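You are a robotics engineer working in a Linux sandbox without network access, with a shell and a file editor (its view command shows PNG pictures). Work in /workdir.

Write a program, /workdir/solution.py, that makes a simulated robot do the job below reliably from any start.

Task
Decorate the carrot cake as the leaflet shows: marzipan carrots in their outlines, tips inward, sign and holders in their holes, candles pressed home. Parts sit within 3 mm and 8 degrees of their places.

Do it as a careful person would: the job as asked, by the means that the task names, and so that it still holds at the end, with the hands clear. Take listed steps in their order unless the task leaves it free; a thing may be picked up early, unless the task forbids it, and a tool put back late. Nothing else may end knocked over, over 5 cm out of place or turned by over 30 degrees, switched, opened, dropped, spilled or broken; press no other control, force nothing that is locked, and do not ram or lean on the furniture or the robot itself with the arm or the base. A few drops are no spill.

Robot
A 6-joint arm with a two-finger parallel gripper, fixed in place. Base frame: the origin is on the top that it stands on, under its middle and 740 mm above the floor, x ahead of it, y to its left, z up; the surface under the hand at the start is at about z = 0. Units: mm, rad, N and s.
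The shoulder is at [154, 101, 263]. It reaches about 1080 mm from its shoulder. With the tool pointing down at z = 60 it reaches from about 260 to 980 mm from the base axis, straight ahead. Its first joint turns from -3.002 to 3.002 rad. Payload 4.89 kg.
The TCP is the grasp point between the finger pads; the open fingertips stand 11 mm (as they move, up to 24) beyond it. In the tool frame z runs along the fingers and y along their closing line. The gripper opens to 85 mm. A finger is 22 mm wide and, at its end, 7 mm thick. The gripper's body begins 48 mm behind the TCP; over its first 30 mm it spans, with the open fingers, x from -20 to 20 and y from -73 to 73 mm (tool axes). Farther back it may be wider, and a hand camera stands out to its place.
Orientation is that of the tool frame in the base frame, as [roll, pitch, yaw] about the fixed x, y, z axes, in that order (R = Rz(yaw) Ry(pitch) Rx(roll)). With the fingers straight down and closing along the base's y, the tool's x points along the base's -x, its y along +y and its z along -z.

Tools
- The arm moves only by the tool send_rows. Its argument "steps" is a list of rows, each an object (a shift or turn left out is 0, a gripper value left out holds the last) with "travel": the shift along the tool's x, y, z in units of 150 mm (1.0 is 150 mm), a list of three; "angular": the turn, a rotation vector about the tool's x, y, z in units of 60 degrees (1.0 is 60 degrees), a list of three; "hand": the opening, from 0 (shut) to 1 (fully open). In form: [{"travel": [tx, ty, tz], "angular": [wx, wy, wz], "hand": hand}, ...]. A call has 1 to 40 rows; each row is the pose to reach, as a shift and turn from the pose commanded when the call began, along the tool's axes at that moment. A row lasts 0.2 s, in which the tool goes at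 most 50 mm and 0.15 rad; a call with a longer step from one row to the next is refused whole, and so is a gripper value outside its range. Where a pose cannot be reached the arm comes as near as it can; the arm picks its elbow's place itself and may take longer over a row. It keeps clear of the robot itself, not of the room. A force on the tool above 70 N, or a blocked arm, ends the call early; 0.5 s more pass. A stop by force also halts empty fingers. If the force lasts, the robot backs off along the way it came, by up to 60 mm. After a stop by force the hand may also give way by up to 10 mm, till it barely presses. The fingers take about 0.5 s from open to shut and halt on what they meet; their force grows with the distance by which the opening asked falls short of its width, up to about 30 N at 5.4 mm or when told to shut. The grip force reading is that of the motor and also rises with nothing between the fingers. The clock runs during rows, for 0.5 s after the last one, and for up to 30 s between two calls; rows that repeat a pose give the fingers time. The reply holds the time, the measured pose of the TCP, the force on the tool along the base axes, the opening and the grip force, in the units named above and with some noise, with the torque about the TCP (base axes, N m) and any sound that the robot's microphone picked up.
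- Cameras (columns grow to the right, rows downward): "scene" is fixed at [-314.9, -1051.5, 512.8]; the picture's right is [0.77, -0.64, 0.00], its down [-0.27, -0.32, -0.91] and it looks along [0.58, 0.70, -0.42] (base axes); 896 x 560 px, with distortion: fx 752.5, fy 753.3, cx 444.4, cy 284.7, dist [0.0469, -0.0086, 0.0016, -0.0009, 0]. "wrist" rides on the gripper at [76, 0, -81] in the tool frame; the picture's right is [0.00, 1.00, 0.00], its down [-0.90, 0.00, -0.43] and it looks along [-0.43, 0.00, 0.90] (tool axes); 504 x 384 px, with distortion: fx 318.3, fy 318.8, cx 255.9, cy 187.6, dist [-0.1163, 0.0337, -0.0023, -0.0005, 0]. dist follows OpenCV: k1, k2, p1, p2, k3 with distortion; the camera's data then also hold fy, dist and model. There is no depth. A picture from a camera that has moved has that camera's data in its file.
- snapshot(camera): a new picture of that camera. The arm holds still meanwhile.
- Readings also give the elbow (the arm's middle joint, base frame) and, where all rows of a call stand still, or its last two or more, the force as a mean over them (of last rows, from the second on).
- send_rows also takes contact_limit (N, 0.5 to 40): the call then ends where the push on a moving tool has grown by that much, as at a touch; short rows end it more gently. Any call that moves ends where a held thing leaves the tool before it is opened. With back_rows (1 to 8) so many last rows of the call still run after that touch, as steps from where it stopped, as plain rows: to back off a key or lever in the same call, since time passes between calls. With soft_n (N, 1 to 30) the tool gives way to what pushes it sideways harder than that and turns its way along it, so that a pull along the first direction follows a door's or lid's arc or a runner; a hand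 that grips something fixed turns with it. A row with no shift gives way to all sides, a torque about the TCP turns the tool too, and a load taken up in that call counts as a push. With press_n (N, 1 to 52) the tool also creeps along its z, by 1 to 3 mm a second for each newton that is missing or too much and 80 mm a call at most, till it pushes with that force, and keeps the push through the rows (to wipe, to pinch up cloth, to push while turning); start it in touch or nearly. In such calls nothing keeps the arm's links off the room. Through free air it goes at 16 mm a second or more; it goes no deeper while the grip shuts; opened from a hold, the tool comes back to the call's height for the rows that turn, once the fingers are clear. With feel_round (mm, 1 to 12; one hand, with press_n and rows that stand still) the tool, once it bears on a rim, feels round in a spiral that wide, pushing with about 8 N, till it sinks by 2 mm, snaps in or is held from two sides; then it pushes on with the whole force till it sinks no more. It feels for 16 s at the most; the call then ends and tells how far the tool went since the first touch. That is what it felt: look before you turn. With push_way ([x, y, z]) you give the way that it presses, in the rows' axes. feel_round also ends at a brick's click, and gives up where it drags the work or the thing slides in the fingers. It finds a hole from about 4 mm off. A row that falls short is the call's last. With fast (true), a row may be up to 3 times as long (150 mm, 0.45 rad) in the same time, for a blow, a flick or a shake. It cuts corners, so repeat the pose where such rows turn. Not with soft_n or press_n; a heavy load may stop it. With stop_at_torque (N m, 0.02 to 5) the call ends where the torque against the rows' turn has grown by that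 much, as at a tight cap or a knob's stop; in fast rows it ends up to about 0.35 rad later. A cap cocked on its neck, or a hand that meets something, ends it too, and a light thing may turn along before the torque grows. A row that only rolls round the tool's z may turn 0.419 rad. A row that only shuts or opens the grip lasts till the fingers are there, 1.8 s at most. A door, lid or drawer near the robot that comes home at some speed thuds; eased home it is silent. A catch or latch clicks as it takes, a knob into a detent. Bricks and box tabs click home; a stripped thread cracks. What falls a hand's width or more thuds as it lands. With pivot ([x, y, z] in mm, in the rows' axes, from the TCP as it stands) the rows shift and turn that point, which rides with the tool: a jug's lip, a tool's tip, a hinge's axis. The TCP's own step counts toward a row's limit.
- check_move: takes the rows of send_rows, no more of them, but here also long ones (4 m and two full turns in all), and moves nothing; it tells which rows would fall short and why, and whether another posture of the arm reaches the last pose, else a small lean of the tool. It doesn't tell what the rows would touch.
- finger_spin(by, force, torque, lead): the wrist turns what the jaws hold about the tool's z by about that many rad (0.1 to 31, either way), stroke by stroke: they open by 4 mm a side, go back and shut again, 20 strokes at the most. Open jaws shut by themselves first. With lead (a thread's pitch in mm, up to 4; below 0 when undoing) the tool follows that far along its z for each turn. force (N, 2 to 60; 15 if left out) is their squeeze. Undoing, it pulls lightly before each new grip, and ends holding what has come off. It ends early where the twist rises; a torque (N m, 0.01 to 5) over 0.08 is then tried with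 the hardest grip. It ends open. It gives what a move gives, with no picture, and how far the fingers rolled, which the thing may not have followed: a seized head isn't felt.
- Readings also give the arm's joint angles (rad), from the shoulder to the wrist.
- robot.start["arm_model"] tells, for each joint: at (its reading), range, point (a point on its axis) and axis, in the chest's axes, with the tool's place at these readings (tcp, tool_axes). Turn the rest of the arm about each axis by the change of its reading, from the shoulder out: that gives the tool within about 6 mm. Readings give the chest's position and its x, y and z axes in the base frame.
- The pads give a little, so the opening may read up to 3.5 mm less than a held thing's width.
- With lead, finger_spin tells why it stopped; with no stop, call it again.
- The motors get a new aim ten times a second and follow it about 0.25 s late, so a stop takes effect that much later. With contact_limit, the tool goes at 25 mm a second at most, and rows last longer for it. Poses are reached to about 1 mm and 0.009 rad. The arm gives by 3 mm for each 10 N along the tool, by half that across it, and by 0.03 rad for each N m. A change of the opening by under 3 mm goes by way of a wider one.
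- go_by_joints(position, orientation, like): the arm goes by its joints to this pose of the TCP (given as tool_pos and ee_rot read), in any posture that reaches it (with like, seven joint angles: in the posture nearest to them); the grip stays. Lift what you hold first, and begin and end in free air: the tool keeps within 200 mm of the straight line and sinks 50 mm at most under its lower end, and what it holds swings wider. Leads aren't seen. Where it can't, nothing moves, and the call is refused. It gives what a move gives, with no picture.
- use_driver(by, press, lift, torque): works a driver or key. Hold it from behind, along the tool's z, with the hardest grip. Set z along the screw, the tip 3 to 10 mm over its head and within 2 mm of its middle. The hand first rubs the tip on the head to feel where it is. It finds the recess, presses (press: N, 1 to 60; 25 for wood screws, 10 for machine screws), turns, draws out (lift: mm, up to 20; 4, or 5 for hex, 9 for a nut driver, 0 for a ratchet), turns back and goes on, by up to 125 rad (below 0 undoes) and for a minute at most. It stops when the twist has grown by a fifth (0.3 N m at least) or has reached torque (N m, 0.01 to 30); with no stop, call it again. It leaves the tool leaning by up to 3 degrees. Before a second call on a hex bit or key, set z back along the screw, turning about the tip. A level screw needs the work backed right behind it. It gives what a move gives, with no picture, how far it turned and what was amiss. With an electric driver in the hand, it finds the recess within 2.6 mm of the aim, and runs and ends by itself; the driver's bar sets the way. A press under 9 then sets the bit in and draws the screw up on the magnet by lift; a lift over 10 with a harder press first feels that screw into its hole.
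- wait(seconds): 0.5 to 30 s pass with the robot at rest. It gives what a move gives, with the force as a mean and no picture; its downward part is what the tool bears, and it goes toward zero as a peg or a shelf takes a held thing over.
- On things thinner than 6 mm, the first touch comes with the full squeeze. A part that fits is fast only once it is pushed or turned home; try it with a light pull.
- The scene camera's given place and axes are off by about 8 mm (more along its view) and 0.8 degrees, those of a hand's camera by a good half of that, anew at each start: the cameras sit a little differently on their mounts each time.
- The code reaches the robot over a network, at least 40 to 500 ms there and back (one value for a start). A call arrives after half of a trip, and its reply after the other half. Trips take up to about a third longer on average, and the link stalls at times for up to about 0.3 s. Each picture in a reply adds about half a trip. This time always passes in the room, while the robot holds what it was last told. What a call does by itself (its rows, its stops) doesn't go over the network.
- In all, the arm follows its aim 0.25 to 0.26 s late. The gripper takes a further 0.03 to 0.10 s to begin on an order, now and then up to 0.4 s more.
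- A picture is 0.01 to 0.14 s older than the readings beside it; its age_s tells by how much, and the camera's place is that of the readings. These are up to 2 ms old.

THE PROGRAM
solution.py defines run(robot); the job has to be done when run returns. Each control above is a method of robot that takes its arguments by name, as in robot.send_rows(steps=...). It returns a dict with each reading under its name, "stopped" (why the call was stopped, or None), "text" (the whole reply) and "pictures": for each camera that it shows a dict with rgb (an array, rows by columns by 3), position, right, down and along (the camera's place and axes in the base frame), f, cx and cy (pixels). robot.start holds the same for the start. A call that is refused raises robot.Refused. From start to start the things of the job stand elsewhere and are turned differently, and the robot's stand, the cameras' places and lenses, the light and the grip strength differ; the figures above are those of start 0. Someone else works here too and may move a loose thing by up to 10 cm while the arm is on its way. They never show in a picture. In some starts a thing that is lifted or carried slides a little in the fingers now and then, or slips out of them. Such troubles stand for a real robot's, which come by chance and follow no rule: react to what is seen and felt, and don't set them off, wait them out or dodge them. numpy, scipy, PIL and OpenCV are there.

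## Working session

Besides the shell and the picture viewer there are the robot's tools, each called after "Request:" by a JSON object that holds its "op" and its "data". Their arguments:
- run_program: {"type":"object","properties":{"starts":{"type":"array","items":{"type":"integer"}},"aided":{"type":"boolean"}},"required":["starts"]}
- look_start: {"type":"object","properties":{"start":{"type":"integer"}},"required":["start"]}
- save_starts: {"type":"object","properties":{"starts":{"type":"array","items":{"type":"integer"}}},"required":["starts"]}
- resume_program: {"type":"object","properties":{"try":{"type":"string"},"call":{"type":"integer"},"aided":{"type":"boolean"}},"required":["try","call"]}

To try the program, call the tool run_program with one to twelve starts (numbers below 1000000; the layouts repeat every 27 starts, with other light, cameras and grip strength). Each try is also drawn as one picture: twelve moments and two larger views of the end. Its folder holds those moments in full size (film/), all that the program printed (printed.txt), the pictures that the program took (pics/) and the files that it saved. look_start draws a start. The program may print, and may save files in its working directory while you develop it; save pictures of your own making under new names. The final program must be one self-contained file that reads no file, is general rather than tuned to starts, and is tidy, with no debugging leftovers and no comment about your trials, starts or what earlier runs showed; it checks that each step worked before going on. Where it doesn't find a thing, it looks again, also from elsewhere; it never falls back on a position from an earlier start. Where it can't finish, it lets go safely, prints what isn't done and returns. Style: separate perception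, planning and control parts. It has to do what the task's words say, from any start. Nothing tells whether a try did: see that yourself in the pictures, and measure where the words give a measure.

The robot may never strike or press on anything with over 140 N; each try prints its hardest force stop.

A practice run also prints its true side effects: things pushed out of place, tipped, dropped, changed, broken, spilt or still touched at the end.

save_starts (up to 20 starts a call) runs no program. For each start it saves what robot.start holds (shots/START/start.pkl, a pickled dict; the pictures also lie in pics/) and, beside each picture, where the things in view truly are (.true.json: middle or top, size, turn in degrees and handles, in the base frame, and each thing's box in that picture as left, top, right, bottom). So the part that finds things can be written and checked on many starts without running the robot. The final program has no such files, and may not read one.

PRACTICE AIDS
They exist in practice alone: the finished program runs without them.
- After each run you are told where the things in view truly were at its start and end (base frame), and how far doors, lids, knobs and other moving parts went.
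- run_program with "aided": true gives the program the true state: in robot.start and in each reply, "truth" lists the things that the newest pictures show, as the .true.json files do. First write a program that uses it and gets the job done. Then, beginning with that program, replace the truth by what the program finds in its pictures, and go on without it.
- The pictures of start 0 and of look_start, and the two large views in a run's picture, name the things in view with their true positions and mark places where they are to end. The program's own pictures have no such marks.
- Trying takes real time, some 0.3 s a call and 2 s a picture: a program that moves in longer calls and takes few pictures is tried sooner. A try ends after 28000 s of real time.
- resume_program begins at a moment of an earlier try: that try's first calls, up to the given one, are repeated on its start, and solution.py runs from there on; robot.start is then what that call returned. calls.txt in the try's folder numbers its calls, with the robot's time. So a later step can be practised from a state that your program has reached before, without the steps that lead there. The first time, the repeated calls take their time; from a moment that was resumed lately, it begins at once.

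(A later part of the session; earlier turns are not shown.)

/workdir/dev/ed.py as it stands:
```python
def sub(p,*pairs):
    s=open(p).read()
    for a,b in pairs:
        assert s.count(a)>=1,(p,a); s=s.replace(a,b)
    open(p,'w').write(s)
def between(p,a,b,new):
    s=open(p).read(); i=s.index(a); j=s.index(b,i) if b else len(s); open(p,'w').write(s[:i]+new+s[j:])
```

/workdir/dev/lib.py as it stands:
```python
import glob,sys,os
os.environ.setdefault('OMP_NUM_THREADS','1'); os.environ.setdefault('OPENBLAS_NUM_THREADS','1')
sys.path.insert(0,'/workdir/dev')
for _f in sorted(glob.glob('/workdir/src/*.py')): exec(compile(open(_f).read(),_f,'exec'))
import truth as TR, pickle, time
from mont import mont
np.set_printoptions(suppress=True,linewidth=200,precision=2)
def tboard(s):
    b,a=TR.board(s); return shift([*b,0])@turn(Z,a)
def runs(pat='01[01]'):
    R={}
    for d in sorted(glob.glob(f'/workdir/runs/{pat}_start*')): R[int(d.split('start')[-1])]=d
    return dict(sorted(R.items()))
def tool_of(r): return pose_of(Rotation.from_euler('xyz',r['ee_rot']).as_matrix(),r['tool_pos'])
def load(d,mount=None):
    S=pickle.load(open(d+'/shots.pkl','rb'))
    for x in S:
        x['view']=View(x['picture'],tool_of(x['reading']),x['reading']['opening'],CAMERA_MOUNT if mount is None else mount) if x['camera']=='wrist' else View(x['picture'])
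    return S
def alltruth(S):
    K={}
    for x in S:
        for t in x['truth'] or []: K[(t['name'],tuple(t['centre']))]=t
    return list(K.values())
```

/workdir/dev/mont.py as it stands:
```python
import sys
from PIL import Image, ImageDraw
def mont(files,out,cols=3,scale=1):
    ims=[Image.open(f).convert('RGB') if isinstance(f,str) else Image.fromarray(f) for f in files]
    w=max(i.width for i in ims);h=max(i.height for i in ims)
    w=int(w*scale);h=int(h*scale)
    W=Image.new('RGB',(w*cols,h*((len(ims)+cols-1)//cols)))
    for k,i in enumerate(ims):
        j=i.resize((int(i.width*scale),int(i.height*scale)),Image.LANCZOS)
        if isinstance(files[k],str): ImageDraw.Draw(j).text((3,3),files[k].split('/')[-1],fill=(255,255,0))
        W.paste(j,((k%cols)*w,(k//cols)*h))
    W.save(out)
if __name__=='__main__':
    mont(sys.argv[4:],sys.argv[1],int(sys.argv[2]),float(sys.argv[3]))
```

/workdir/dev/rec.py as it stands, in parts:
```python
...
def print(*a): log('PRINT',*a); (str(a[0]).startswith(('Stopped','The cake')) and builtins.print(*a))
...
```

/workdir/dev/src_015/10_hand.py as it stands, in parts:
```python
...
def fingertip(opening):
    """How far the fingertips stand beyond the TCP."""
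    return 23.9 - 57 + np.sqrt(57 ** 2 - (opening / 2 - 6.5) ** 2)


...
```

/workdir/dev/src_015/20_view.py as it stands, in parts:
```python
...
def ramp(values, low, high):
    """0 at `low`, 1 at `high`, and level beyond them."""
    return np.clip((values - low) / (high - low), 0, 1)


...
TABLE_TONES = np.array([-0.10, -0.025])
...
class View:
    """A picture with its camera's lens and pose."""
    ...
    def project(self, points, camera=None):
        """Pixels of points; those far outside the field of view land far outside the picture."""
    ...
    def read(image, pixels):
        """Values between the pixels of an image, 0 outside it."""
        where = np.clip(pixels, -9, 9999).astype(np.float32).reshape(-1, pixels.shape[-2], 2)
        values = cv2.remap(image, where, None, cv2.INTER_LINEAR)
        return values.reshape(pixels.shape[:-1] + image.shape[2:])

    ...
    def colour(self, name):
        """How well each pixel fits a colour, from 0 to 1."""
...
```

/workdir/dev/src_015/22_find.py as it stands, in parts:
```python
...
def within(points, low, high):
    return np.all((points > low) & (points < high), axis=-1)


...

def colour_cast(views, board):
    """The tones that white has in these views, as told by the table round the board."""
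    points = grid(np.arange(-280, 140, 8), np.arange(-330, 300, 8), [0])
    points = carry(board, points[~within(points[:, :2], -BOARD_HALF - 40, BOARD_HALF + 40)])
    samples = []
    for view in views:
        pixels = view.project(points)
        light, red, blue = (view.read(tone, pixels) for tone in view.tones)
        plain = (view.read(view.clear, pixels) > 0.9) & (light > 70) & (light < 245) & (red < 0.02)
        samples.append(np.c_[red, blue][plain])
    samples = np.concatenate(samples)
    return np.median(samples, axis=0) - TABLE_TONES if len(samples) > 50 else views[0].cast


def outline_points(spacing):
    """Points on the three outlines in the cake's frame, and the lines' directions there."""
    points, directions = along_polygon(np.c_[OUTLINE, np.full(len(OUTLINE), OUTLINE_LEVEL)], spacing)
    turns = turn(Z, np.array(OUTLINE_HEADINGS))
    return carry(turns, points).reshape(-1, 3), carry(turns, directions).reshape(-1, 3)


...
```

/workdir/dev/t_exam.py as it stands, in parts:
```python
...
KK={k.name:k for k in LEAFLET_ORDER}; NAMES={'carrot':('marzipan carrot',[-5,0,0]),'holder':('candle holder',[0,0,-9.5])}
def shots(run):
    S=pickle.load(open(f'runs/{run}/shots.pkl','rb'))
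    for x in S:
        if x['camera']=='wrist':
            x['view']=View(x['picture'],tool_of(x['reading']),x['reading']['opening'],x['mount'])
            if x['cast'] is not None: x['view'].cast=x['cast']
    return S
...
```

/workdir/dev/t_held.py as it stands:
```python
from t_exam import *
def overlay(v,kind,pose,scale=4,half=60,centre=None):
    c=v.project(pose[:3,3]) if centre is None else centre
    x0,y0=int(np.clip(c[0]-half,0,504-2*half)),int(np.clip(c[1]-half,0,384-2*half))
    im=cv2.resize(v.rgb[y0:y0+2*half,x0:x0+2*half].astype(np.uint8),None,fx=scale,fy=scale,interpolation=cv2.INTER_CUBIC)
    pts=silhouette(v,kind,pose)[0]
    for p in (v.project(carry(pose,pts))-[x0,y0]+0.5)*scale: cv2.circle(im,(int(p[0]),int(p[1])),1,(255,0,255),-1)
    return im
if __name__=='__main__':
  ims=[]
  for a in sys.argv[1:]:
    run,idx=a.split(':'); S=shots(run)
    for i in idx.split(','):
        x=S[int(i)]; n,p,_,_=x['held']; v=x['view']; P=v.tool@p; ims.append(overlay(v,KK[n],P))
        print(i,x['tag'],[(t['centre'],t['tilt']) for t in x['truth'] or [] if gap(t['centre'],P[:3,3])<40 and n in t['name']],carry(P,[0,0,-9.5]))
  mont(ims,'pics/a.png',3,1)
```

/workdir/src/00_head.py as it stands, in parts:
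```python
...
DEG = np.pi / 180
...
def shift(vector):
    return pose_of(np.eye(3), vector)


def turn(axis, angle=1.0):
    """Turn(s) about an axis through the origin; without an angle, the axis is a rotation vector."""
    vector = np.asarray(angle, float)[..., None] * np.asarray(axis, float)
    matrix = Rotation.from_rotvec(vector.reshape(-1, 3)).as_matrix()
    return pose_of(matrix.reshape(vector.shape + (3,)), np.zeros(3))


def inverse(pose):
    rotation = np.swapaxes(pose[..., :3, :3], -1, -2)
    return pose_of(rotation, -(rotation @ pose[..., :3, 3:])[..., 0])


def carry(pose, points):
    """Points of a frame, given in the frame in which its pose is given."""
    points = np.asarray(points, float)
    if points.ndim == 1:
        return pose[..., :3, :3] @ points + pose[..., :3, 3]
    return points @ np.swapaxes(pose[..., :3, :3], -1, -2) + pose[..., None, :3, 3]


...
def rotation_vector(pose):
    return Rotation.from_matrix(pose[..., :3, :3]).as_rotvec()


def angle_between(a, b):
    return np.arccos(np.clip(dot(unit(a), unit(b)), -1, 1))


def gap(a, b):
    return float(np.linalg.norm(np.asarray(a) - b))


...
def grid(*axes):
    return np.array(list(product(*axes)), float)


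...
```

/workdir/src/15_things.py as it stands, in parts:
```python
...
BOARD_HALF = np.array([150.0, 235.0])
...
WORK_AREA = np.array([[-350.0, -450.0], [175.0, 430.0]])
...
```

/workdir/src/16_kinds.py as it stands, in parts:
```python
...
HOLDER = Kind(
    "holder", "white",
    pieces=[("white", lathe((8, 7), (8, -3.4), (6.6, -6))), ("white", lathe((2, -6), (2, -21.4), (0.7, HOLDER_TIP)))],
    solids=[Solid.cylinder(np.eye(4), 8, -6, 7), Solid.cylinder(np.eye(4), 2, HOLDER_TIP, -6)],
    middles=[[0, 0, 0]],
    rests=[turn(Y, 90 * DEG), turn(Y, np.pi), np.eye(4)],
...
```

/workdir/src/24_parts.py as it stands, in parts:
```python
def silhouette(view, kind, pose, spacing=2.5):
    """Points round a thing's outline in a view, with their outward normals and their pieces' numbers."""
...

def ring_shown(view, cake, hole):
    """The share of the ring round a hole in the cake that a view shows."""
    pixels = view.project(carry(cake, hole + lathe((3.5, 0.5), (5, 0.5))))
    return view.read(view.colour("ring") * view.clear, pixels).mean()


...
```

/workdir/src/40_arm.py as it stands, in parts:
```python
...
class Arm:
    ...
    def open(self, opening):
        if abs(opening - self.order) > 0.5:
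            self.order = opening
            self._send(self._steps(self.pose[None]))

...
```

View /workdir/pics/a.png

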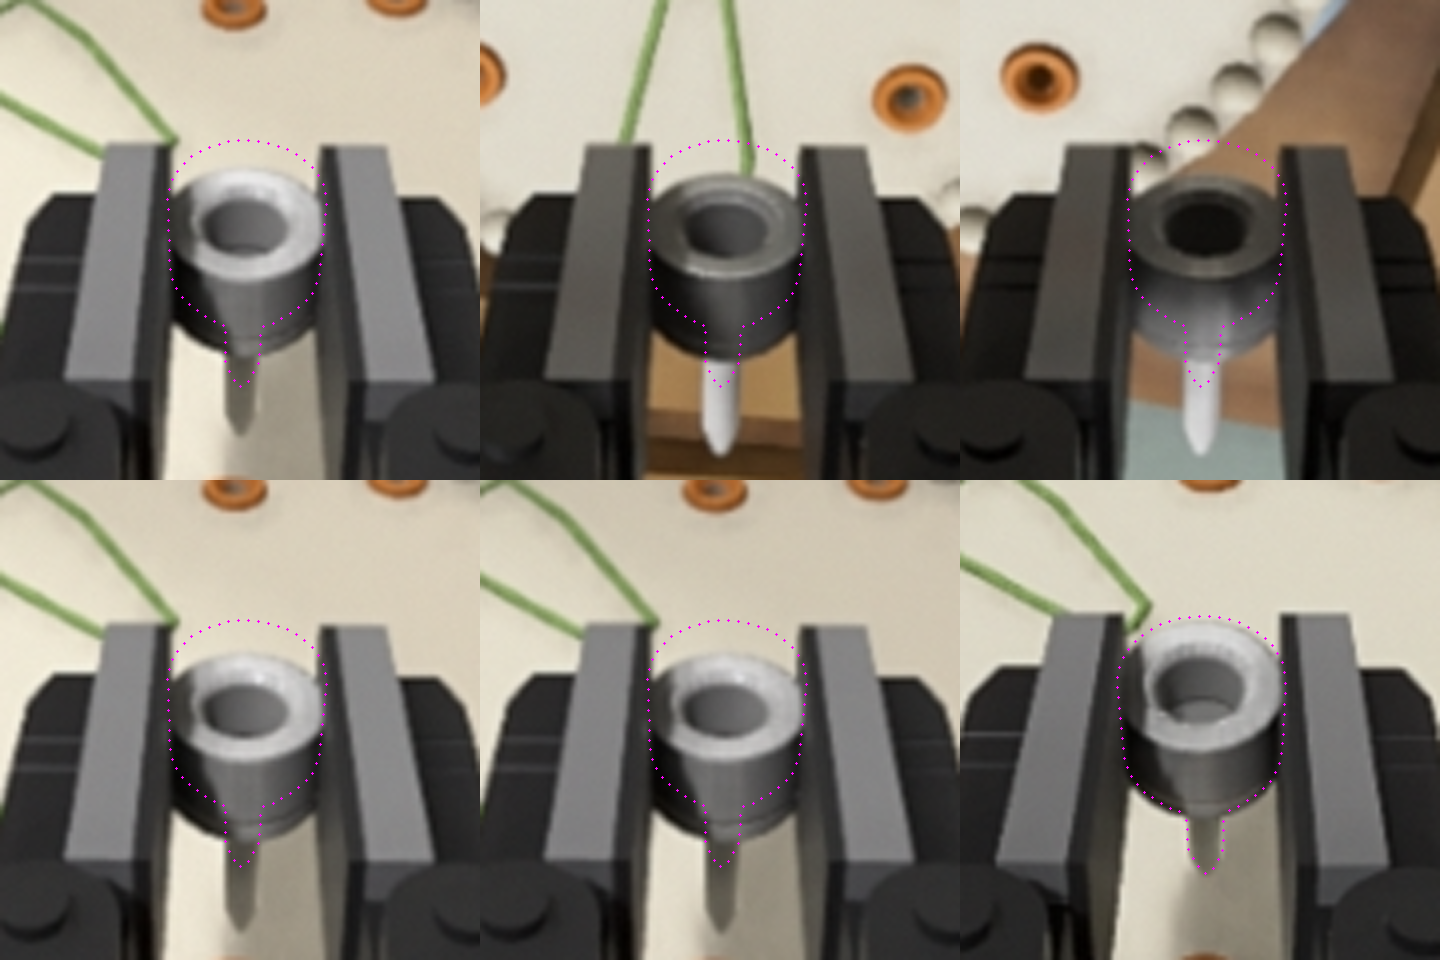

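```bash
cd /workdir && grep -n 'snap\|EXAMINE\|DROPP\|PRINT' runs/020_start31/log.txt | tr -s ' ' | sed -E 's/#[0-9]+ snap //; s/wrist //; s/^[0-9]+: ?//' | cut -c1-60 | tr '\n' ';' | cut -c1-3500; echo; grep -n '70 N\|force above\|blocked' runs/020_start31/log.txt | cut -c1-330 | tr -s ' '
```

```text
0 _find_board;1 _calibrate;2 _calibrate;3 _calibrate;4 _calibrate;5 _calibrate;6 search;7 examine;8 examine;EXAMINE holder [ 268.9 -222.6 8. ] tilt 90 yaw -63 err [-0.4;9 pinch/confirm;DROPPING holder [ 501.5 -208.4 169.9];PRINT Trying again: test drop.;10 examine;11 examine;EXAMINE holder [ 501.4 -208.5 85. ] GONE;12 search;13 examine;14 examine;EXAMINE holder [ 536.4 -212.2 87.1] GONE;15 examine;16 examine;EXAMINE holder [ 525.7 -388.5 7. ] tilt 180 yaw -173 err [-0;17 pinch/confirm;18 inspect/track_cake;19 inspect/track_cake;20 examine;21 examine;EXAMINE holder [ 467.6 -403.3 8. ] tilt 90 yaw 49 err [-0.6 ;22 pinch/confirm;23 seat;24 inspect/track_cake;25 inspect/track_cake;26 examine;27 examine;EXAMINE sign [459.8 49. 67.3] tilt 1 yaw 45 err [ 0.6 0.8 -0;28 pinch/confirm;DROPPING sign [505.9 -11.9 182.3];PRINT Trying again: test drop.;29 examine;30 examine;EXAMINE sign [505.9 -12. 18. ] GONE;31 examine;32 examine;EXAMINE sign [543.1 28.2 12. ] tilt 90 textup yaw 150 err [0;33 pinch/confirm;34 inspect/track_cake;35 inspect/track_cake;36 examine;37 examine;EXAMINE sign [522.6 -3.2 19.3] tilt 114 textup yaw 170 err [;38 pinch/confirm;39 examine;40 examine;EXAMINE sign [522.3 -4.2 18.7] tilt 111 textup yaw 164 err [;41 pinch/confirm;42 examine;43 examine;EXAMINE sign [526.8 -4.5 18.3] tilt 110 textup yaw 156 err [;44 pinch/confirm;45 examine;46 examine;EXAMINE sign [516.3 -1.6 19. ] tilt 113 textup yaw 159 err [;47 pinch/confirm;48 examine;49 examine;EXAMINE sign [527.6 -6.3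 18.1] tilt 110 textup yaw 150 err [;50 pinch/confirm;51 examine;52 examine;EXAMINE sign [524. -3.5 18.5] tilt 112 textup yaw 152 err [0;53 pinch/confirm;54 examine;55 examine;EXAMINE sign [527.9 -4.6 12. ] tilt 90 textup yaw -81 err [-;56 pinch/confirm;PRINT Trying again: the fingers did not get hold of the sign;57 examine;58 examine;EXAMINE sign [521.6 -5.1 12. ] tilt 90 textup yaw -121 err [;59 pinch/confirm;PRINT Trying again: the fingers did not get hold of the sign;60 examine;61 examine;EXAMINE sign [520.9 -6.2 12. ] tilt 90 textup yaw -153 err [;62 pinch/confirm;PRINT Trying again: the fingers did not get hold of the sign;63 examine;64 examine;EXAMINE sign [520.4 -6.5 12. ] GONE;65 search;66 search;67 search;68 search;69 search;70 search;71 search;72 search;73 search;74 search;75 search;76 search;77 search;78 search;79 search;80 search;81 search;82 search;83 search;84 search;85 search;86 search;87 search;88 search;89 search;90 search;91 search;92 search;93 search;94 search;95 search;96 search;97 search;98 search;99 search;100 search;101 search;102 search;103 search;104 search;105 search;106 search;107 search;108 search;109 search;110 search;111 search;112 search;113 search;114 search;115 search;116 search;117 search;118 search;119 search;PRINT Stopped: no further sign is to be seen. Not on the cak;

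425: #424 t=715.8 rows 1 [523.1, -2.9, 50.8] [-180. 1. -57.] F [-0.8, -0.8, 3.4] o 26.9 0.1 STOP stopped in row 1: the force on the tool passed its limit at 70 N (the readings are from after the stop); the commanded pose is now the measured one ['mean force: [-3.02, -0.23, 8.42]', 'stops so far: 1, the hardest at 70 N', '
426: #425 t=717.2 rows 1 [519.5, -2.9, 37.3] [-180. 0. -57.] F [0.1, 0.4, -0.6] o 85.3 0.0 ['mean force: [-0.4, -0.51, 0.74]', 'stops so far: 1, the hardest at 70 N']
427: #426 t=719.3 rows 7 [520.4, -2.1, 99.1] [180. -0. -57.] F [-0.6, -0.1, 0.5] o 85.3 0.1 ['stops so far: 1, the hardest at 70 N']
429: #428 t=721.8 rows 8 {'contact_limit': 5.0} [519.9, -2.0, 133.8] [180. -0. -57.] F [0.3, -0.5, 1.6] o 85.3 0.1 ['stops so far: 1, the hardest at 70 N']
431: #430 t=723.5 rows 2 [508.4, 12.1, 98.9] [180. -0. -60.] F [0.6, 0.5, 0.5] o 85.3 0.1 ['stops so far: 1, the hardest at 70 N']
433: #433 t=727.4 rows 13 [511.7, 51.9, 95.5] [ 180. 0. -140.] F [0.0, -0.8, -0.3] o 85.3 0.0 ['stops so far: 1, the hardest at 70 N']
436: #436 t=730.6 rows 5 [473.2, 28.2, 240.4] [-180. -0. -140.] F [-1.1, 0.7, -0.3] o 85.3 0.2 ['stops so far: 1, the hardest at 70 N']
438: #439 t=739.2 rows 9 [669.8, -207.7, 240.8] [-180. 0. -120.] F [-0.6, -0.4, 0.1] o 85.3 0.0 ['stops so far: 1, the hardest at 70 N']
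440: #442 t=748.6 rows 11 [454.4, -87.3, 216.5] [-180. -20. 180.] F [0.2, 0.1, -0.3] o 85.3 0.1 ['stops so far: 1, the hardest at 70 N']
442: #445 t=761.6 rows 11 [574.4, -220.1, 240.3] [-180. 0. -120.] F [-0.6, -0.8, -0.1] o 85.3 0.0 ['stops so far: 1, the hardest at 70 N']
444: #448 t=774.0 rows 7 [596.9, 0.9, 214.5] [ 180. -20. -120.] F [0.2, 0.9, -0.3] o 85.3 0.0 ['stops so far: 1, the hardest at 70 N']
446: #451 t=783.2 rows 8 [320.0, 74.1, 217.8] [-180. -20. -160.] F [-0.4, 0.4, -0.5] o 85.3 0.1 ['stops so far: 1, the hardest at 70 N']
448: #454 t=791.5 rows 15 [603.4, -334.3, 238.1] [ 180. -0. -160.] F [-0.3, -0.1, 0.5] o 85.3 0.0 ['stops so far: 1, the hardest at 70 N']
450: #457 t=799.0 rows 7 [461.1, -143.7, 239.0] [-180. 0. -180.] F [-0.3, 0.3, 0.0] o 85.3 0.1 ['stops so far: 1, the hardest at 70 N']
452: #460 t=812.8 rows 17 [582.4, -151.9, 240.2] [180. 0. -66.] F [-0.1, 0.3, 0.4] o 85.3 0.0 ['stops so far: 1, the hardest at 70 N']
453: #461 t=813.8 rows 2 [585.9, -152.5, 239.2] [180. -0. -60.] F [-0.9, 0.4, 0.5] o 85.3 0.0 ['stops so far: 1, the hardest at 70 N']
455: #464 t=825.7 rows 5 [469.0, -218.5, 240.0] [-180. -0. -80.] F [-0.5, 0.1, 0.2] o 85.3 0.0 ['stops so far: 1, the hardest at 70 N']
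457: #467 t=835.6 rows 8 [270.8, -102.6, 179.7] [140. 0. -80.] F [-0.4, -0.6, 0.2] o 85.3 0.1 ['stops so far: 1, the hardest at 70 N']
459: #470 t=840.6 rows 10 [605.7, -228.9, 217.3] [180. -20. -60.] F [0.8, -0.2, 0.8] o 85.3 0.1 ['stops so far: 1, the hardest at 70 N']
461: #473 t=848.3 rows 7 [789.4, -330.4, 217.1] [-180. -20. -60.] F [0.1, 0.0, 0.6] o 85.3 0.1 ['stops so far: 1, the hardest at 70 N']
463: #476 t=854.8 rows 12 [478.1, -45.1, 238.1] [ 180. -0. -100.] F [-0.2, -0.1, -0.1] o 85.3 0.0 ['stops so far: 1, the hardest at 70 N']
465: #479 t=864.2 rows 11 [295.9, 259.6, 241.9] [180. 0. -60.] F [-0.5, 0.0, 0.2] o 85.3 0.0 ['stops so far: 1, the hardest at 70 N']
467: #482 t=869.6 rows 19 [420.6, -341.8, 213.4] [-180. -20. -120.] F [0.2, 0.0, 0.2] o 85.3 0.1 ['stops so far: 1, the hardest at 70 N']
469: #485 t=874.7 rows 12 [275.2, 12.2, 177.8] [140. 0. -80.] F [-0.2, 0.6, -0.5] o 85.3 0.0 ['stops so far: 1, the hardest at 70 N']
471: #488 t=879.8 rows 9 [187.5, -226.4, 229.3] [ 160. 0. -120.] F [-0.9, -0.2, 0.0] o 85.3 0.1 ['stops so far: 1, the hardest at 70 N']
473: #491 t=889.6 rows 14 [595.7, -512.6, 214.2] [-180. -20. -80.] F [0.1, 0.6, 0.9] o 85.3 0.1 ['stops so far: 1, the hardest at 70 N']
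475: #494 t=894.2 rows 9 [606.7, -214.6, 187.7] [-180. -0. -60.] F [0.8, 0.0, 0.7] o 85.3 0.1 ['stops so far: 1, the hardest at 70 N']
477: #497 t=901.1 rows 8 [476.4, -22.1, 189.5] [160. 0. -20.] F [0.1, -0.2, 0.8] o 85.3 0.1 ['stops so far: 1, the hardest at 70 N']
479: #500 t=913.5 rows 9 [592.8, -284.4, 188.1] [180. 0. -60.] F [-0.2, 0.1, -1.0] o 85.3 0.0 ['stops so far: 1, the hardest at 70 N']
481: #503 t=919.0 rows 6 [648.8, -94.3, 185.6] [-180. -0. -60.] F [1.0, 0.5, -0.6] o 85.3 0.0 ['stops so far: 1, the hardest at 70 N']
483: #506 t=927.5 rows 8 [443.0, -227.6, 185.5] [-180. 0. -100.] F [-0.1, 0.6, -0.7] o 85.3 0.0 ['stops so far: 1, the hardest at 70 N']
485: #509 t=933.7 rows 5 [585.3, -273.1, 181.2] [-180. 0. -100.] F [1.3, -0.6, 0.4] o 85.3 0.0 ['stops so far: 1, the hardest at 70 N']
487: #512 t=940.2 rows 10 [468.1, 40.3, 188.7] [180. 0. -60.] F [-0.1, 0.3, 0.1] o 85.3 0.1 ['stops so far: 1, the hardest at 70 N']
489: #515 t=948.8 rows 12 [532.5, -340.1, 188.2] [-180. 0. -100.] F [-0.7, -0.1, 0.8] o 85.3 0.2 ['stops so far: 1, the hardest at 70 N']
491: #518 t=954.6 rows 7 [425.7, -157.4, 188.4] [-180. -0. -120.] F [0.7, 0.4, 0.4] o 85.3 0.1 ['stops so far: 1, the hardest at 70 N']
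493: #521 t=961.5 rows 6 [536.5, -303.4, 182.1] [ 180. -0. -120.] F [0.3, 0.2, -0.4] o 85.3 0.0 ['stops so far: 1, the hardest at 70 N']
495: #524 t=968.9 rows 19 [316.4, 228.1, 188.9] [-180. -0. -40.] F [0.8, 0.1, 0.3] o 85.3 0.0 ['stops so far: 1, the hardest at 70 N']
497: #527 t=975.9 rows 24 [832.1, -286.0, 154.9] [-180. -40. -60.] F [0.9, -0.2, -0.1] o 85.3 0.0 ['stops so far: 1, the hardest at 70 N']
499: #530 t=979.6 rows 7 [678.7, -228.3, 187.0] [180. -0. -60.] F [-0.7, 0.6, 0.5] o 85.3 0.0 ['stops so far: 1, the hardest at 70 N']
501: #533 t=989.4 rows 16 [518.4, -190.6, 168.5] [ 177. -14. -168.] F [0.3, -0.4, -0.3] o 85.3 0.1 ['stops so far: 1, the hardest at 70 N']
502: #534 t=993.5 rows 17 [347.5, -126.8, 152.5] [-151. 6. 80.] F [-0.6, 1.1, -0.3] o 85.3 0.1 ['stops so far: 1, the hardest at 70 N']
503: #535 t=996.8 rows 13 [227.9, -75.7, 140.9] [-180. 40. -0.] F [-0.3, -0.6, -0.5] o 85.3 0.0 ['stops so far: 1, the hardest at 70 N']
505: #538 t=1000.8 rows 10 [526.4, -263.7, 187.0] [-180. 0. -20.] F [-0.2, -0.2, 0.3] o 85.3 0.2 ['stops so far: 1, the hardest at 70 N']
507: #541 t=1008.4 rows 10 [207.1, -162.5, 175.7] [180. 20. -0.] F [-0.3, -0.8, 0.1] o 85.3 0.1 ['stops so far: 1, the hardest at 70 N']
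509: #544 t=1011.8 rows 8 [211.4, -53.8, 138.9] [180. 40. -40.] F [0.8, -0.1, -1.1] o 85.3 0.0 ['stops so far: 1, the hardest at 70 N']
511: #547 t=1015.9 rows 11 [335.5, -426.3, 188.8] [-180. 0. -60.] F [0.5, 0.4, 0.8] o 85.3 0.0 ['stops so far: 1, the hardest at 70 N']
513: #550 t=1019.6 rows 8 [566.6, -508.8, 171.3] [180. -20. -20.] F [0.3, -0.5, 0.1] o 85.3 0.0 ['stops so far: 1, the hardest at 70 N']
515: #553 t=1022.9 rows 4 [453.0, -506.7, 189.5] [180. -0. -20.] F [0.6, -0.5, -0.6] o 85.3 0.0 ['stops so far: 1, the hardest at 70 N']
517: #556 t=1026.7 rows 8 [589.5, -273.4, 144.2] [180. 0. 0.] F [0.4, 0.8, 0.2] o 85.3 0.0 ['stops so far: 1, the hardest at 70 N']
519: #559 t=1032.1 rows 8 [497.8, -85.5, 168.8] [-180. 20. 40.] F [0.0, -0.7, -0.4] o 85.3 0.0 ['stops so far: 1, the hardest at 70 N']
521: #562 t=1041.4 rows 6 [578.0, -224.7, 146.2] [-180. 0. 20.] F [0.4, -0.4, 0.3] o 85.3 0.1 ['stops so far: 1, the hardest at 70 N']
523: #565 t=1048.3 rows 2 [595.6, -200.3, 144.5] [-180. 0. 20.] F [-0.1, 0.2, 0.6] o 85.3 0.1 ['stops so far: 1, the hardest at 70 N']
525: #568 t=1057.0 rows 10 [393.8, -256.7, 146.8] [-180. -0. -40.] F [-0.7, 0.0, 0.4] o 85.3 0.1 ['stops so far: 1, the hardest at 70 N']
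527: #571 t=1062.1 rows 8 [446.0, -16.1, 143.7] [-180. -0. 0.] F [0.3, -0.2, 0.7] o 85.3 0.0 ['stops so far: 1, the hardest at 70 N']
529: #574 t=1068.4 rows 8 [651.7, -207.7, 147.4] [180. 0. 20.] F [-0.6, 0.6, 0.3] o 85.3 0.1 ['stops so far: 1, the hardest at 70 N']
531: #577 t=1074.1 rows 5 [553.3, -318.3, 166.5] [-180. 20. 20.] F [0.5, 0.8, 0.4] o 85.3 0.0 ['stops so far: 1, the hardest at 70 N']
533: #580 t=1081.3 rows 14 [210.7, 36.1, 141.9] [180. 20. 1.] F [0.0, -0.9, 0.0] o 85.3 0.0 ['stops so far: 1, the hardest at 70 N']
535: #583 t=1085.2 rows 8 [378.0, -113.8, 144.8] [-180. 0. 40.] F [0.1, 0.5, -0.2] o 85.3 0.0 ['stops so far: 1, the hardest at 70 N']
537: #586 t=1091.7 rows 9 [356.5, 188.0, 145.3] [180. 0. 60.] F [-0.2, 0.3, -0.2] o 85.3 0.0 ['stops so far: 1, the hardest at 70 N']
539: #589 t=1100.5 rows 25 [823.9, -365.7, 149.3] [160. -0. 40.] F [-0.2, 0.4, 0.7] o 85.3 0.0 ['stops so far: 1, the hardest at 70 N']
541: #592 t=1103.8 rows 6 [645.1, -418.9, 146.7] [180. 0. 40.] F [0.1, -0.6, 0.0] o 85.3 0.1 ['stops so far: 1, the hardest at 70 N']
543: #595 t=1109.2 rows 13 [264.8, -160.5, 162.7] [-180. 40. 0.] F [-0.4, -0.1, 0.3] o 85.3 0.0 ['stops so far: 1, the hardest at 70 N']
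545: #598 t=1112.3 rows 6 [205.2, -262.3, 147.2] [180. 20. -20.] F [-0.5, 0.2, 0.5] o 85.3 0.1 ['stops so far: 1, the hardest at 70 N']
547: #601 t=1116.9 rows 14 [558.4, -584.5, 153.4] [160. -0. 20.] F [0.0, 0.2, 0.5] o 85.3 0.0 ['stops so far: 1, the hardest at 70 N']
```

```bash
cd /workdir
./py - <<'E'
import sys; sys.path.insert(0,'dev')
import pickle
from mont import mont
A=pickle.load(open('runs/020_start31/shots.pkl','rb')); B=pickle.load(open('runs/020_start27/shots.pkl','rb'))
print([(i,x['tag']) for i,x in enumerate(B)][26:38])
mont([A[i]['picture']['rgb'] for i in (13,14,31,36,54,55)]+[B[i]['picture']['rgb'] for i in (33,34,35)],'pics/a.png',3,1)
E
```

```text
[(26, 'examine'), (27, 'examine'), (28, 'pinch/confirm'), (29, 'examine'), (30, 'examine'), (31, 'search'), (32, 'examine'), (33, 'examine'), (34, 'search'), (35, 'examine'), (36, 'examine'), (37, 'pinch/confirm')]
```

View /workdir/pics/a.png

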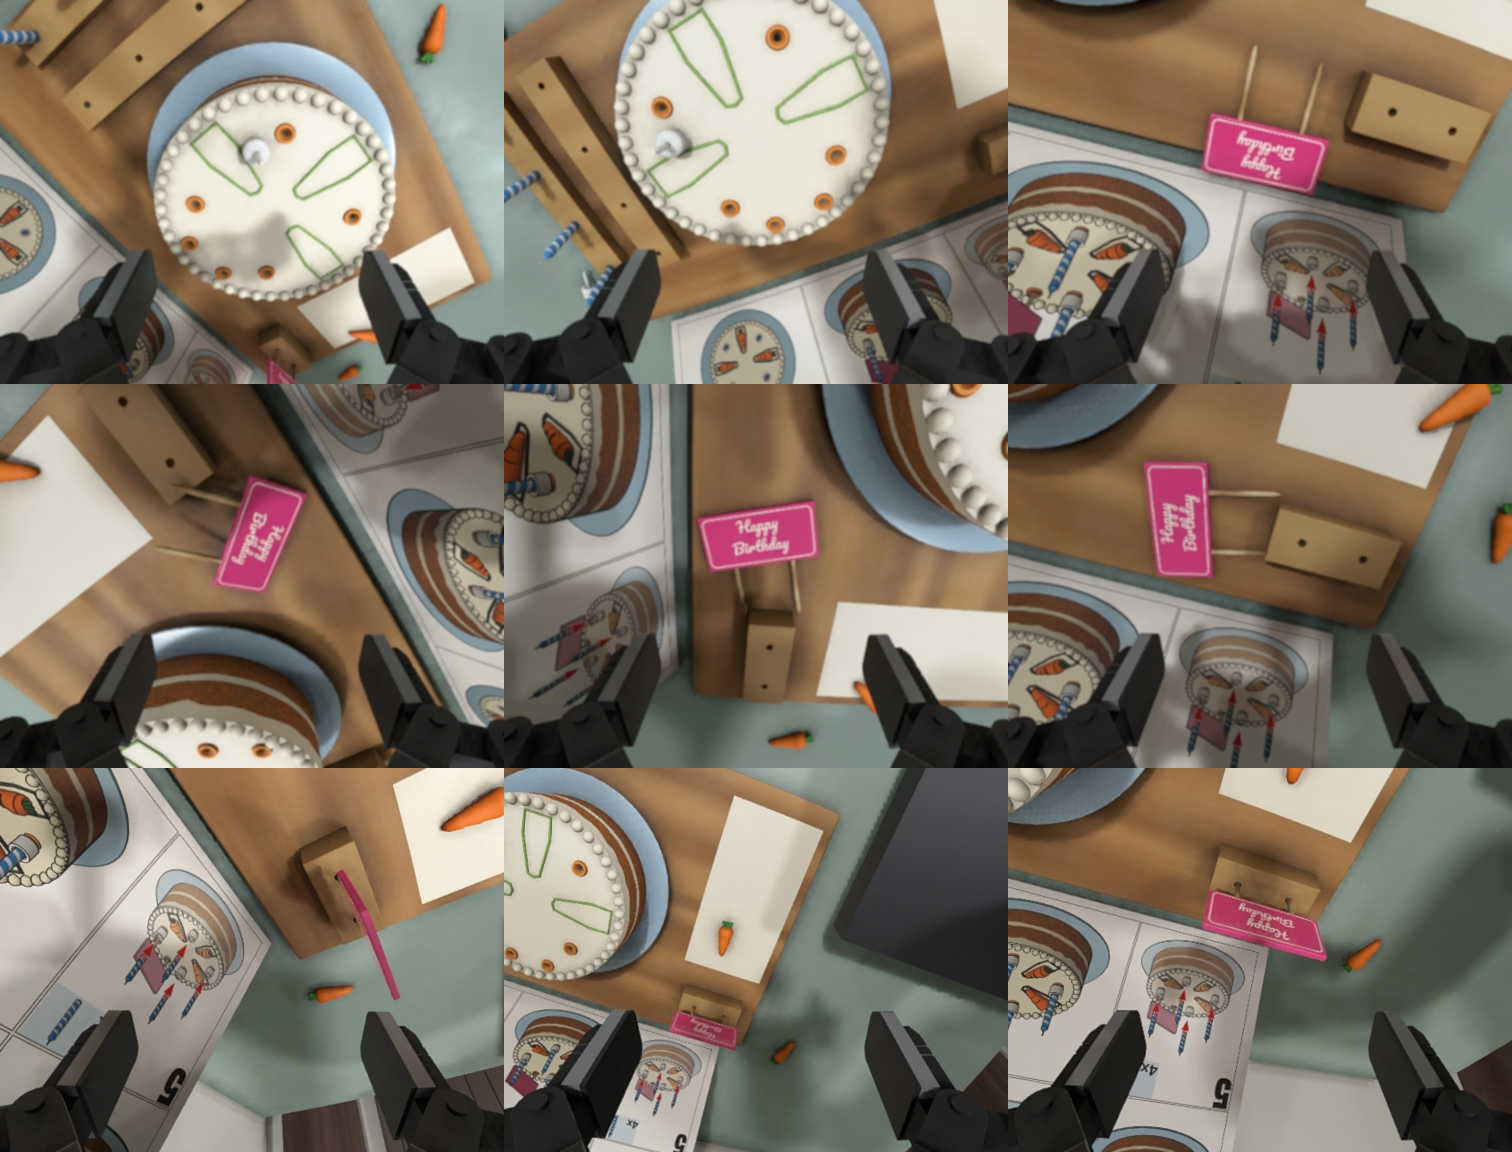

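```bash
cd /workdir && cat > dev/mk_held.py <<'E'
from t_exam import *
D=[]
for d in sorted(glob.glob('runs/01[579]_start*')+glob.glob('runs/020_*')):
    try: S=pickle.load(open(d+'/shots.pkl','rb'))
    except Exception as e: continue
    last=None
    for i,x in enumerate(S):
        if x['tag']=='seat' and x.get('held'):
            n,p=x['held'][:2]
            if last is not None and last[0]==n and np.allclose(last[1],p,atol=0.5): continue
            last=(n,p); P=tool_of(x['reading'])@p
            mid={'carrot':[-5,0,0],'holder':[0,0,-9.5],'sign':[0,0,-20],'candle':[0,0,0]}[n]
            T=[t for t in x['truth'] or [] if gap(t['centre'],P[:3,3])<40 and n in t['name'] and (n!='candle' or 'holder' not in t['name'])]
            if not T: continue
            t=min(T,key=lambda t:gap(t['centre'],carry(P,mid)))
            D.append(dict(run=d[5:],i=i,n=n,p=p,picture=x['picture'],reading=x['reading'],mount=x['mount'],cast=x['cast'],err=P[:3,:3].T@(t['centre']-carry(P,mid)),terr=tool_of(x['reading'])[:3,:3].T@(t['centre']-carry(P,mid)),tilt=t['tilt'],mytilt=np.degrees(angle_between(P[:3,2],Z))))
pickle.dump(D,open('dev/held.pkl','wb'))
import collections; print(collections.Counter(x['n'] for x in D))
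for k,x in enumerate(D):
    if np.abs(x['terr']).max()>2 or abs(x['tilt']-x['mytilt'])>5: print(k,x['run'],x['i'],x['n'],x['terr'].round(1),x['tilt'],round(x['mytilt']))
E
./py dev/mk_held.py | head -40; cat > dev/t_h2.py <<'E'
from t_held import *
D=pickle.load(open('dev/held.pkl','rb'))
def vw(x):
    v=View(x['picture'],tool_of(x['reading']),x['reading']['opening'],x['mount']); v.cast=x['cast']; return v
if __name__=='__main__':
  ims=[]
  for n in('candle','sign','carrot'):
    L=[x for x in D if x['n']==n]
    for x in L[::max(len(L)//4,1)][:4]:
        v=vw(x); ims.append(overlay(v,KK[n],v.tool@x['p'],2,90,centre=(256,220)))
  mont(ims,'pics/a.png',4,1)
E
./py dev/t_h2.py
```

```text
Counter({'holder': 64, 'carrot': 47, 'candle': 22, 'sign': 9})
43 015_start14 61 carrot [-0.1 -0.4 -1.2] 8 0
52 015_start16 10 carrot [ 0.6 -0.6 -1. ] 6 0
53 015_start16 16 carrot [ 0.6 -1.6  0.7] 14 0
69 015_start20 22 carrot [ 0.7  0.1 -1.2] 8 0
124 017_start8 44 carrot [0.  1.9 1.6] 128 0
139 020_start30 25 holder [-0.6 -0.2 -4.8] 7 0
```

View /workdir/pics/a.png

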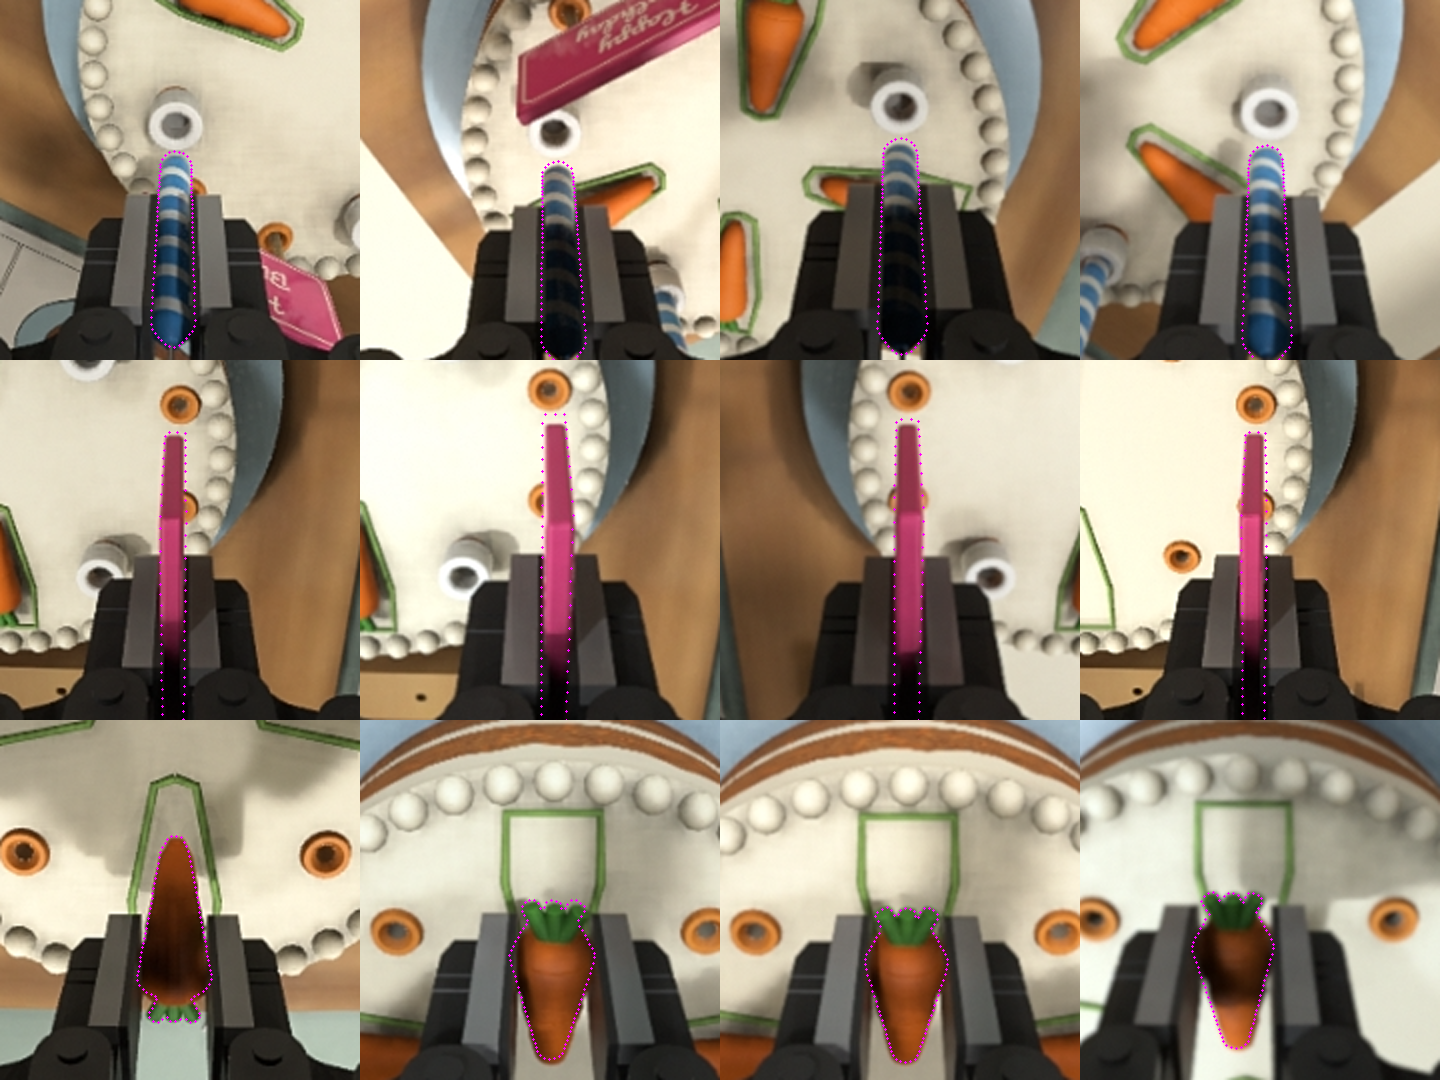

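```bash
cd /workdir && cat > dev/e1.py <<'E'
from ed import *
between('src/22_find.py','def colour_cast(views, board):','def outline_points','''def colour_cast(views, board=None):
    """The tones that white has in these views, as told by the table, which is less red than all round it."""
    points, samples = grid(np.arange(-200, 1000, 8), np.arange(-900, 600, 8), [0]), []
    if board is not None:
        local = carry(inverse(board), points)[:, :2]
        points = points[within(local, *WORK_AREA) & ~within(local, -BOARD_HALF - 40, BOARD_HALF + 40)]
    for view in views:
        pixels = view.project(points)
        light, red, blue = (view.read(tone, pixels) for tone in view.tones)
        samples.append(np.c_[red, blue][(view.read(view.clear, pixels) > 0.9) & (light > 60) & (light < 245)])
    samples = np.concatenate(samples)
    if len(samples) < 50:
        return views[0].cast
    return np.median(samples[samples[:, 0] < np.percentile(samples[:, 0], 20) + 0.05], axis=0) - TABLE_TONES


''')
sub('src/24_parts.py',('def ring_shown(','''SLIDES = grid(np.arange(-9, 9.1, 0.75), np.arange(-9, 9.1, 1.5), np.arange(-20, 21, 2.5) * DEG)


def held_as_seen(view, kind, held):
    """A held thing's pose in the tool's frame: as believed, unless a view shows that it has slid between the pads."""
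    pivot = shift((fingertip(view.opening) - 6) * Z)
    options = shift(SLIDES[:, :2] @ [X, Z]) @ pivot @ turn(Y, SLIDES[:, 2]) @ inverse(pivot) @ held
    points, normals, _ = silhouette(view, kind, view.tool @ held, 1.5)
    ends = (np.abs(normals[:, 1]) > 0.4) & (np.abs(carry(held, points)[:, 1]) < view.opening / 2 + 0.5)
    pixels, normals = view.project(carry(view.tool @ options, points[ends])), normals[ends]
    if not ends.any():
        return held
    inside, outside = view.read(view.rgb, pixels - 1.5 * normals), view.read(view.rgb, pixels + 1.5 * normals)
    edges = ramp(np.linalg.norm(inside - outside, axis=-1) / ((inside + outside).mean(axis=-1) / 2 + 30), 0.03, 0.35)
    if kind is not HOLDER:
        near = view.read(cv2.dilate(view.colour(kind.colour), np.ones((7, 3))), pixels + normals * [[[[-5]]], [[[6]]]])
        edges *= (0.4 + 0.6 * near[0]) * (1 - near[1])
    sizes = np.linalg.norm(SLIDES / [3.5, 3.5, 9 * DEG], axis=1)
    scores = edges.mean(axis=1) - PRI * sizes ** 2
    return options[scores.argmax()] if scores.max() > scores[sizes < 0.55].max() + MAR else held


def ring_shown('''))
E
cat dev/ed.py; ./py dev/e1.py; cat > dev/t_h3.py <<'E'
from t_h2 import *
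import lib
G=held_as_seen.__globals__
FOOT={'holder':[0,0,-26],'candle':[0,0,-31],'sign':[0,0,-58],'carrot':[-5,0,0]}
def miss(x,a,b):
    T=tool_of(x['reading']); d=T[:3,:3]@(carry(a,FOOT[x['n']])-carry(b,FOOT[x['n']])); return np.hypot(*d[:2]),np.degrees(np.linalg.norm(rotation_vector(inverse(a)@b)))
V=[vw(x) for x in D]
for pri,mar in eval(sys.argv[1]):
  G['PRI'],G['MAR']=pri,mar; rng=np.random.default_rng(0); print('pri',pri,'mar',mar)
  for n in FOOT:
    fp=[];E=[];t=time.time()
    for k,(x,v) in enumerate(zip(D,V)):
        if x['n']!=n: continue
        p=held_as_seen(v,KK[n],x['p'])
        if p is not x['p']: fp.append((k,*np.round(miss(x,p,x['p']),1).tolist()))
        if k in(43,52,53,69,124,139): continue
        for _ in range(1 if n in('holder','carrot') else 4):
            a=rng.uniform(0,7); pv=shift([0,0,18]); q=shift(rng.uniform(2,5)*np.array([np.cos(a),0,np.sin(a)]))@pv@turn(Y,rng.uniform(-12,12)*DEG)@inverse(pv)@x['p']
            E.append([*miss(x,q,x['p']),*miss(x,held_as_seen(v,KK[n],q),x['p'])])
    E=np.array(E); print(' ',n,'fp',fp[:9],len(fp),'\n     before',np.percentile(E[:,0],[50,90]),'after',np.percentile(E[:,2],[50,75,90,100]),'deg',np.percentile(E[:,3],[50,90]),'worse',(E[:,2]>E[:,0]+1).mean().round(2),round(time.time()-t))
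E
./py dev/t_h3.py "[(0.03,0.08)]"
```

```text
def sub(p,*pairs):
    s=open(p).read()
    for a,b in pairs:
        assert s.count(a)>=1,(p,a); s=s.replace(a,b)
    open(p,'w').write(s)
def between(p,a,b,new):
    s=open(p).read(); i=s.index(a); j=s.index(b,i) if b else len(s); open(p,'w').write(s[:i]+new+s[j:])
pri 0.03 mar 0.08
  holder fp [(33, 4.4, 12.5), (59, 6.1, 17.5), (73, 2.0, 0.0), (104, 2.0, 0.0), (120, 3.1, 5.0), (139, 4.5, 5.0)] 6 
     before [3.69 6.59] after [ 2.15  4.24  7.64 13.02] deg [ 4.39 14.5 ] worse 0.16 16
  candle fp [] 0 
     before [3.43 8.5 ] after [ 1.93  2.93  4.26 10.25] deg [2.29 4.92] worse 0.09 6
  sign fp [] 0 
     before [ 3.57 10.41] after [ 3.53  6.34  8.67 12.96] deg [2.88 8.85] worse 0.31 1
  carrot fp [(31, 2.8, 7.5)] 1 
     before [2.74 4.06] after [1.28 2.21 3.04 5.16] deg [5.12 9.52] worse 0.02 12
```

```bash
cd /workdir && sed -i "s/  for n in FOOT:/  for n in sys.argv[2:] or FOOT:/" dev/t_h3.py && ./py dev/t_h3.py "[(0.03,0.15),(0.05,0.12),(0.05,0.06)]" holder sign candle | cut -c1-200
```

```text
pri 0.03 mar 0.15
  holder fp [(139, 4.5, 5.0)] 1 
     before [3.69 6.59] after [ 2.31  4.16  7.18 13.02] deg [ 5.42 11.92] worse 0.1 12
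  sign fp [] 0 
     before [ 6.99 12.12] after [ 4.51  6.35  8.65 12.84] deg [4.49 8.55] worse 0.14 1
  candle fp [] 0 
     before [2.83 7.8 ] after [ 2.56  4.36  7.28 10.61] deg [3.13 8.02] worse 0.18 4
pri 0.05 mar 0.12
  holder fp [(73, 2.0, 0.0), (139, 4.5, 5.0)] 2 
     before [3.69 6.59] after [ 2.15  4.07  6.4  10.7 ] deg [ 5.08 11.84] worse 0.08 12
  sign fp [] 0 
     before [ 6.99 12.12] after [ 4.51  6.35  9.   12.84] deg [4.2  8.62] worse 0.14 1
  candle fp [] 0 
     before [2.83 7.8 ] after [ 1.94  4.15  6.41 10.61] deg [3.08 8.03] worse 0.15 5
pri 0.05 mar 0.06
  holder fp [(33, 4.4, 12.5), (73, 2.0, 0.0), (104, 2.0, 0.0), (139, 4.5, 5.0)] 4 
     before [3.69 6.59] after [ 2.06  4.07  6.43 10.7 ] deg [ 4.28 11.92] worse 0.14 14
  sign fp [] 0 
     before [ 6.99 12.12] after [ 4.51  6.35  9.   12.84] deg [4.49 8.62] worse 0.17 1
  candle fp [] 0 
     before [2.83 7.8 ] after [ 1.91  3.51  5.6  10.61] deg [2.83 6.6 ] worse 0.15 6
```

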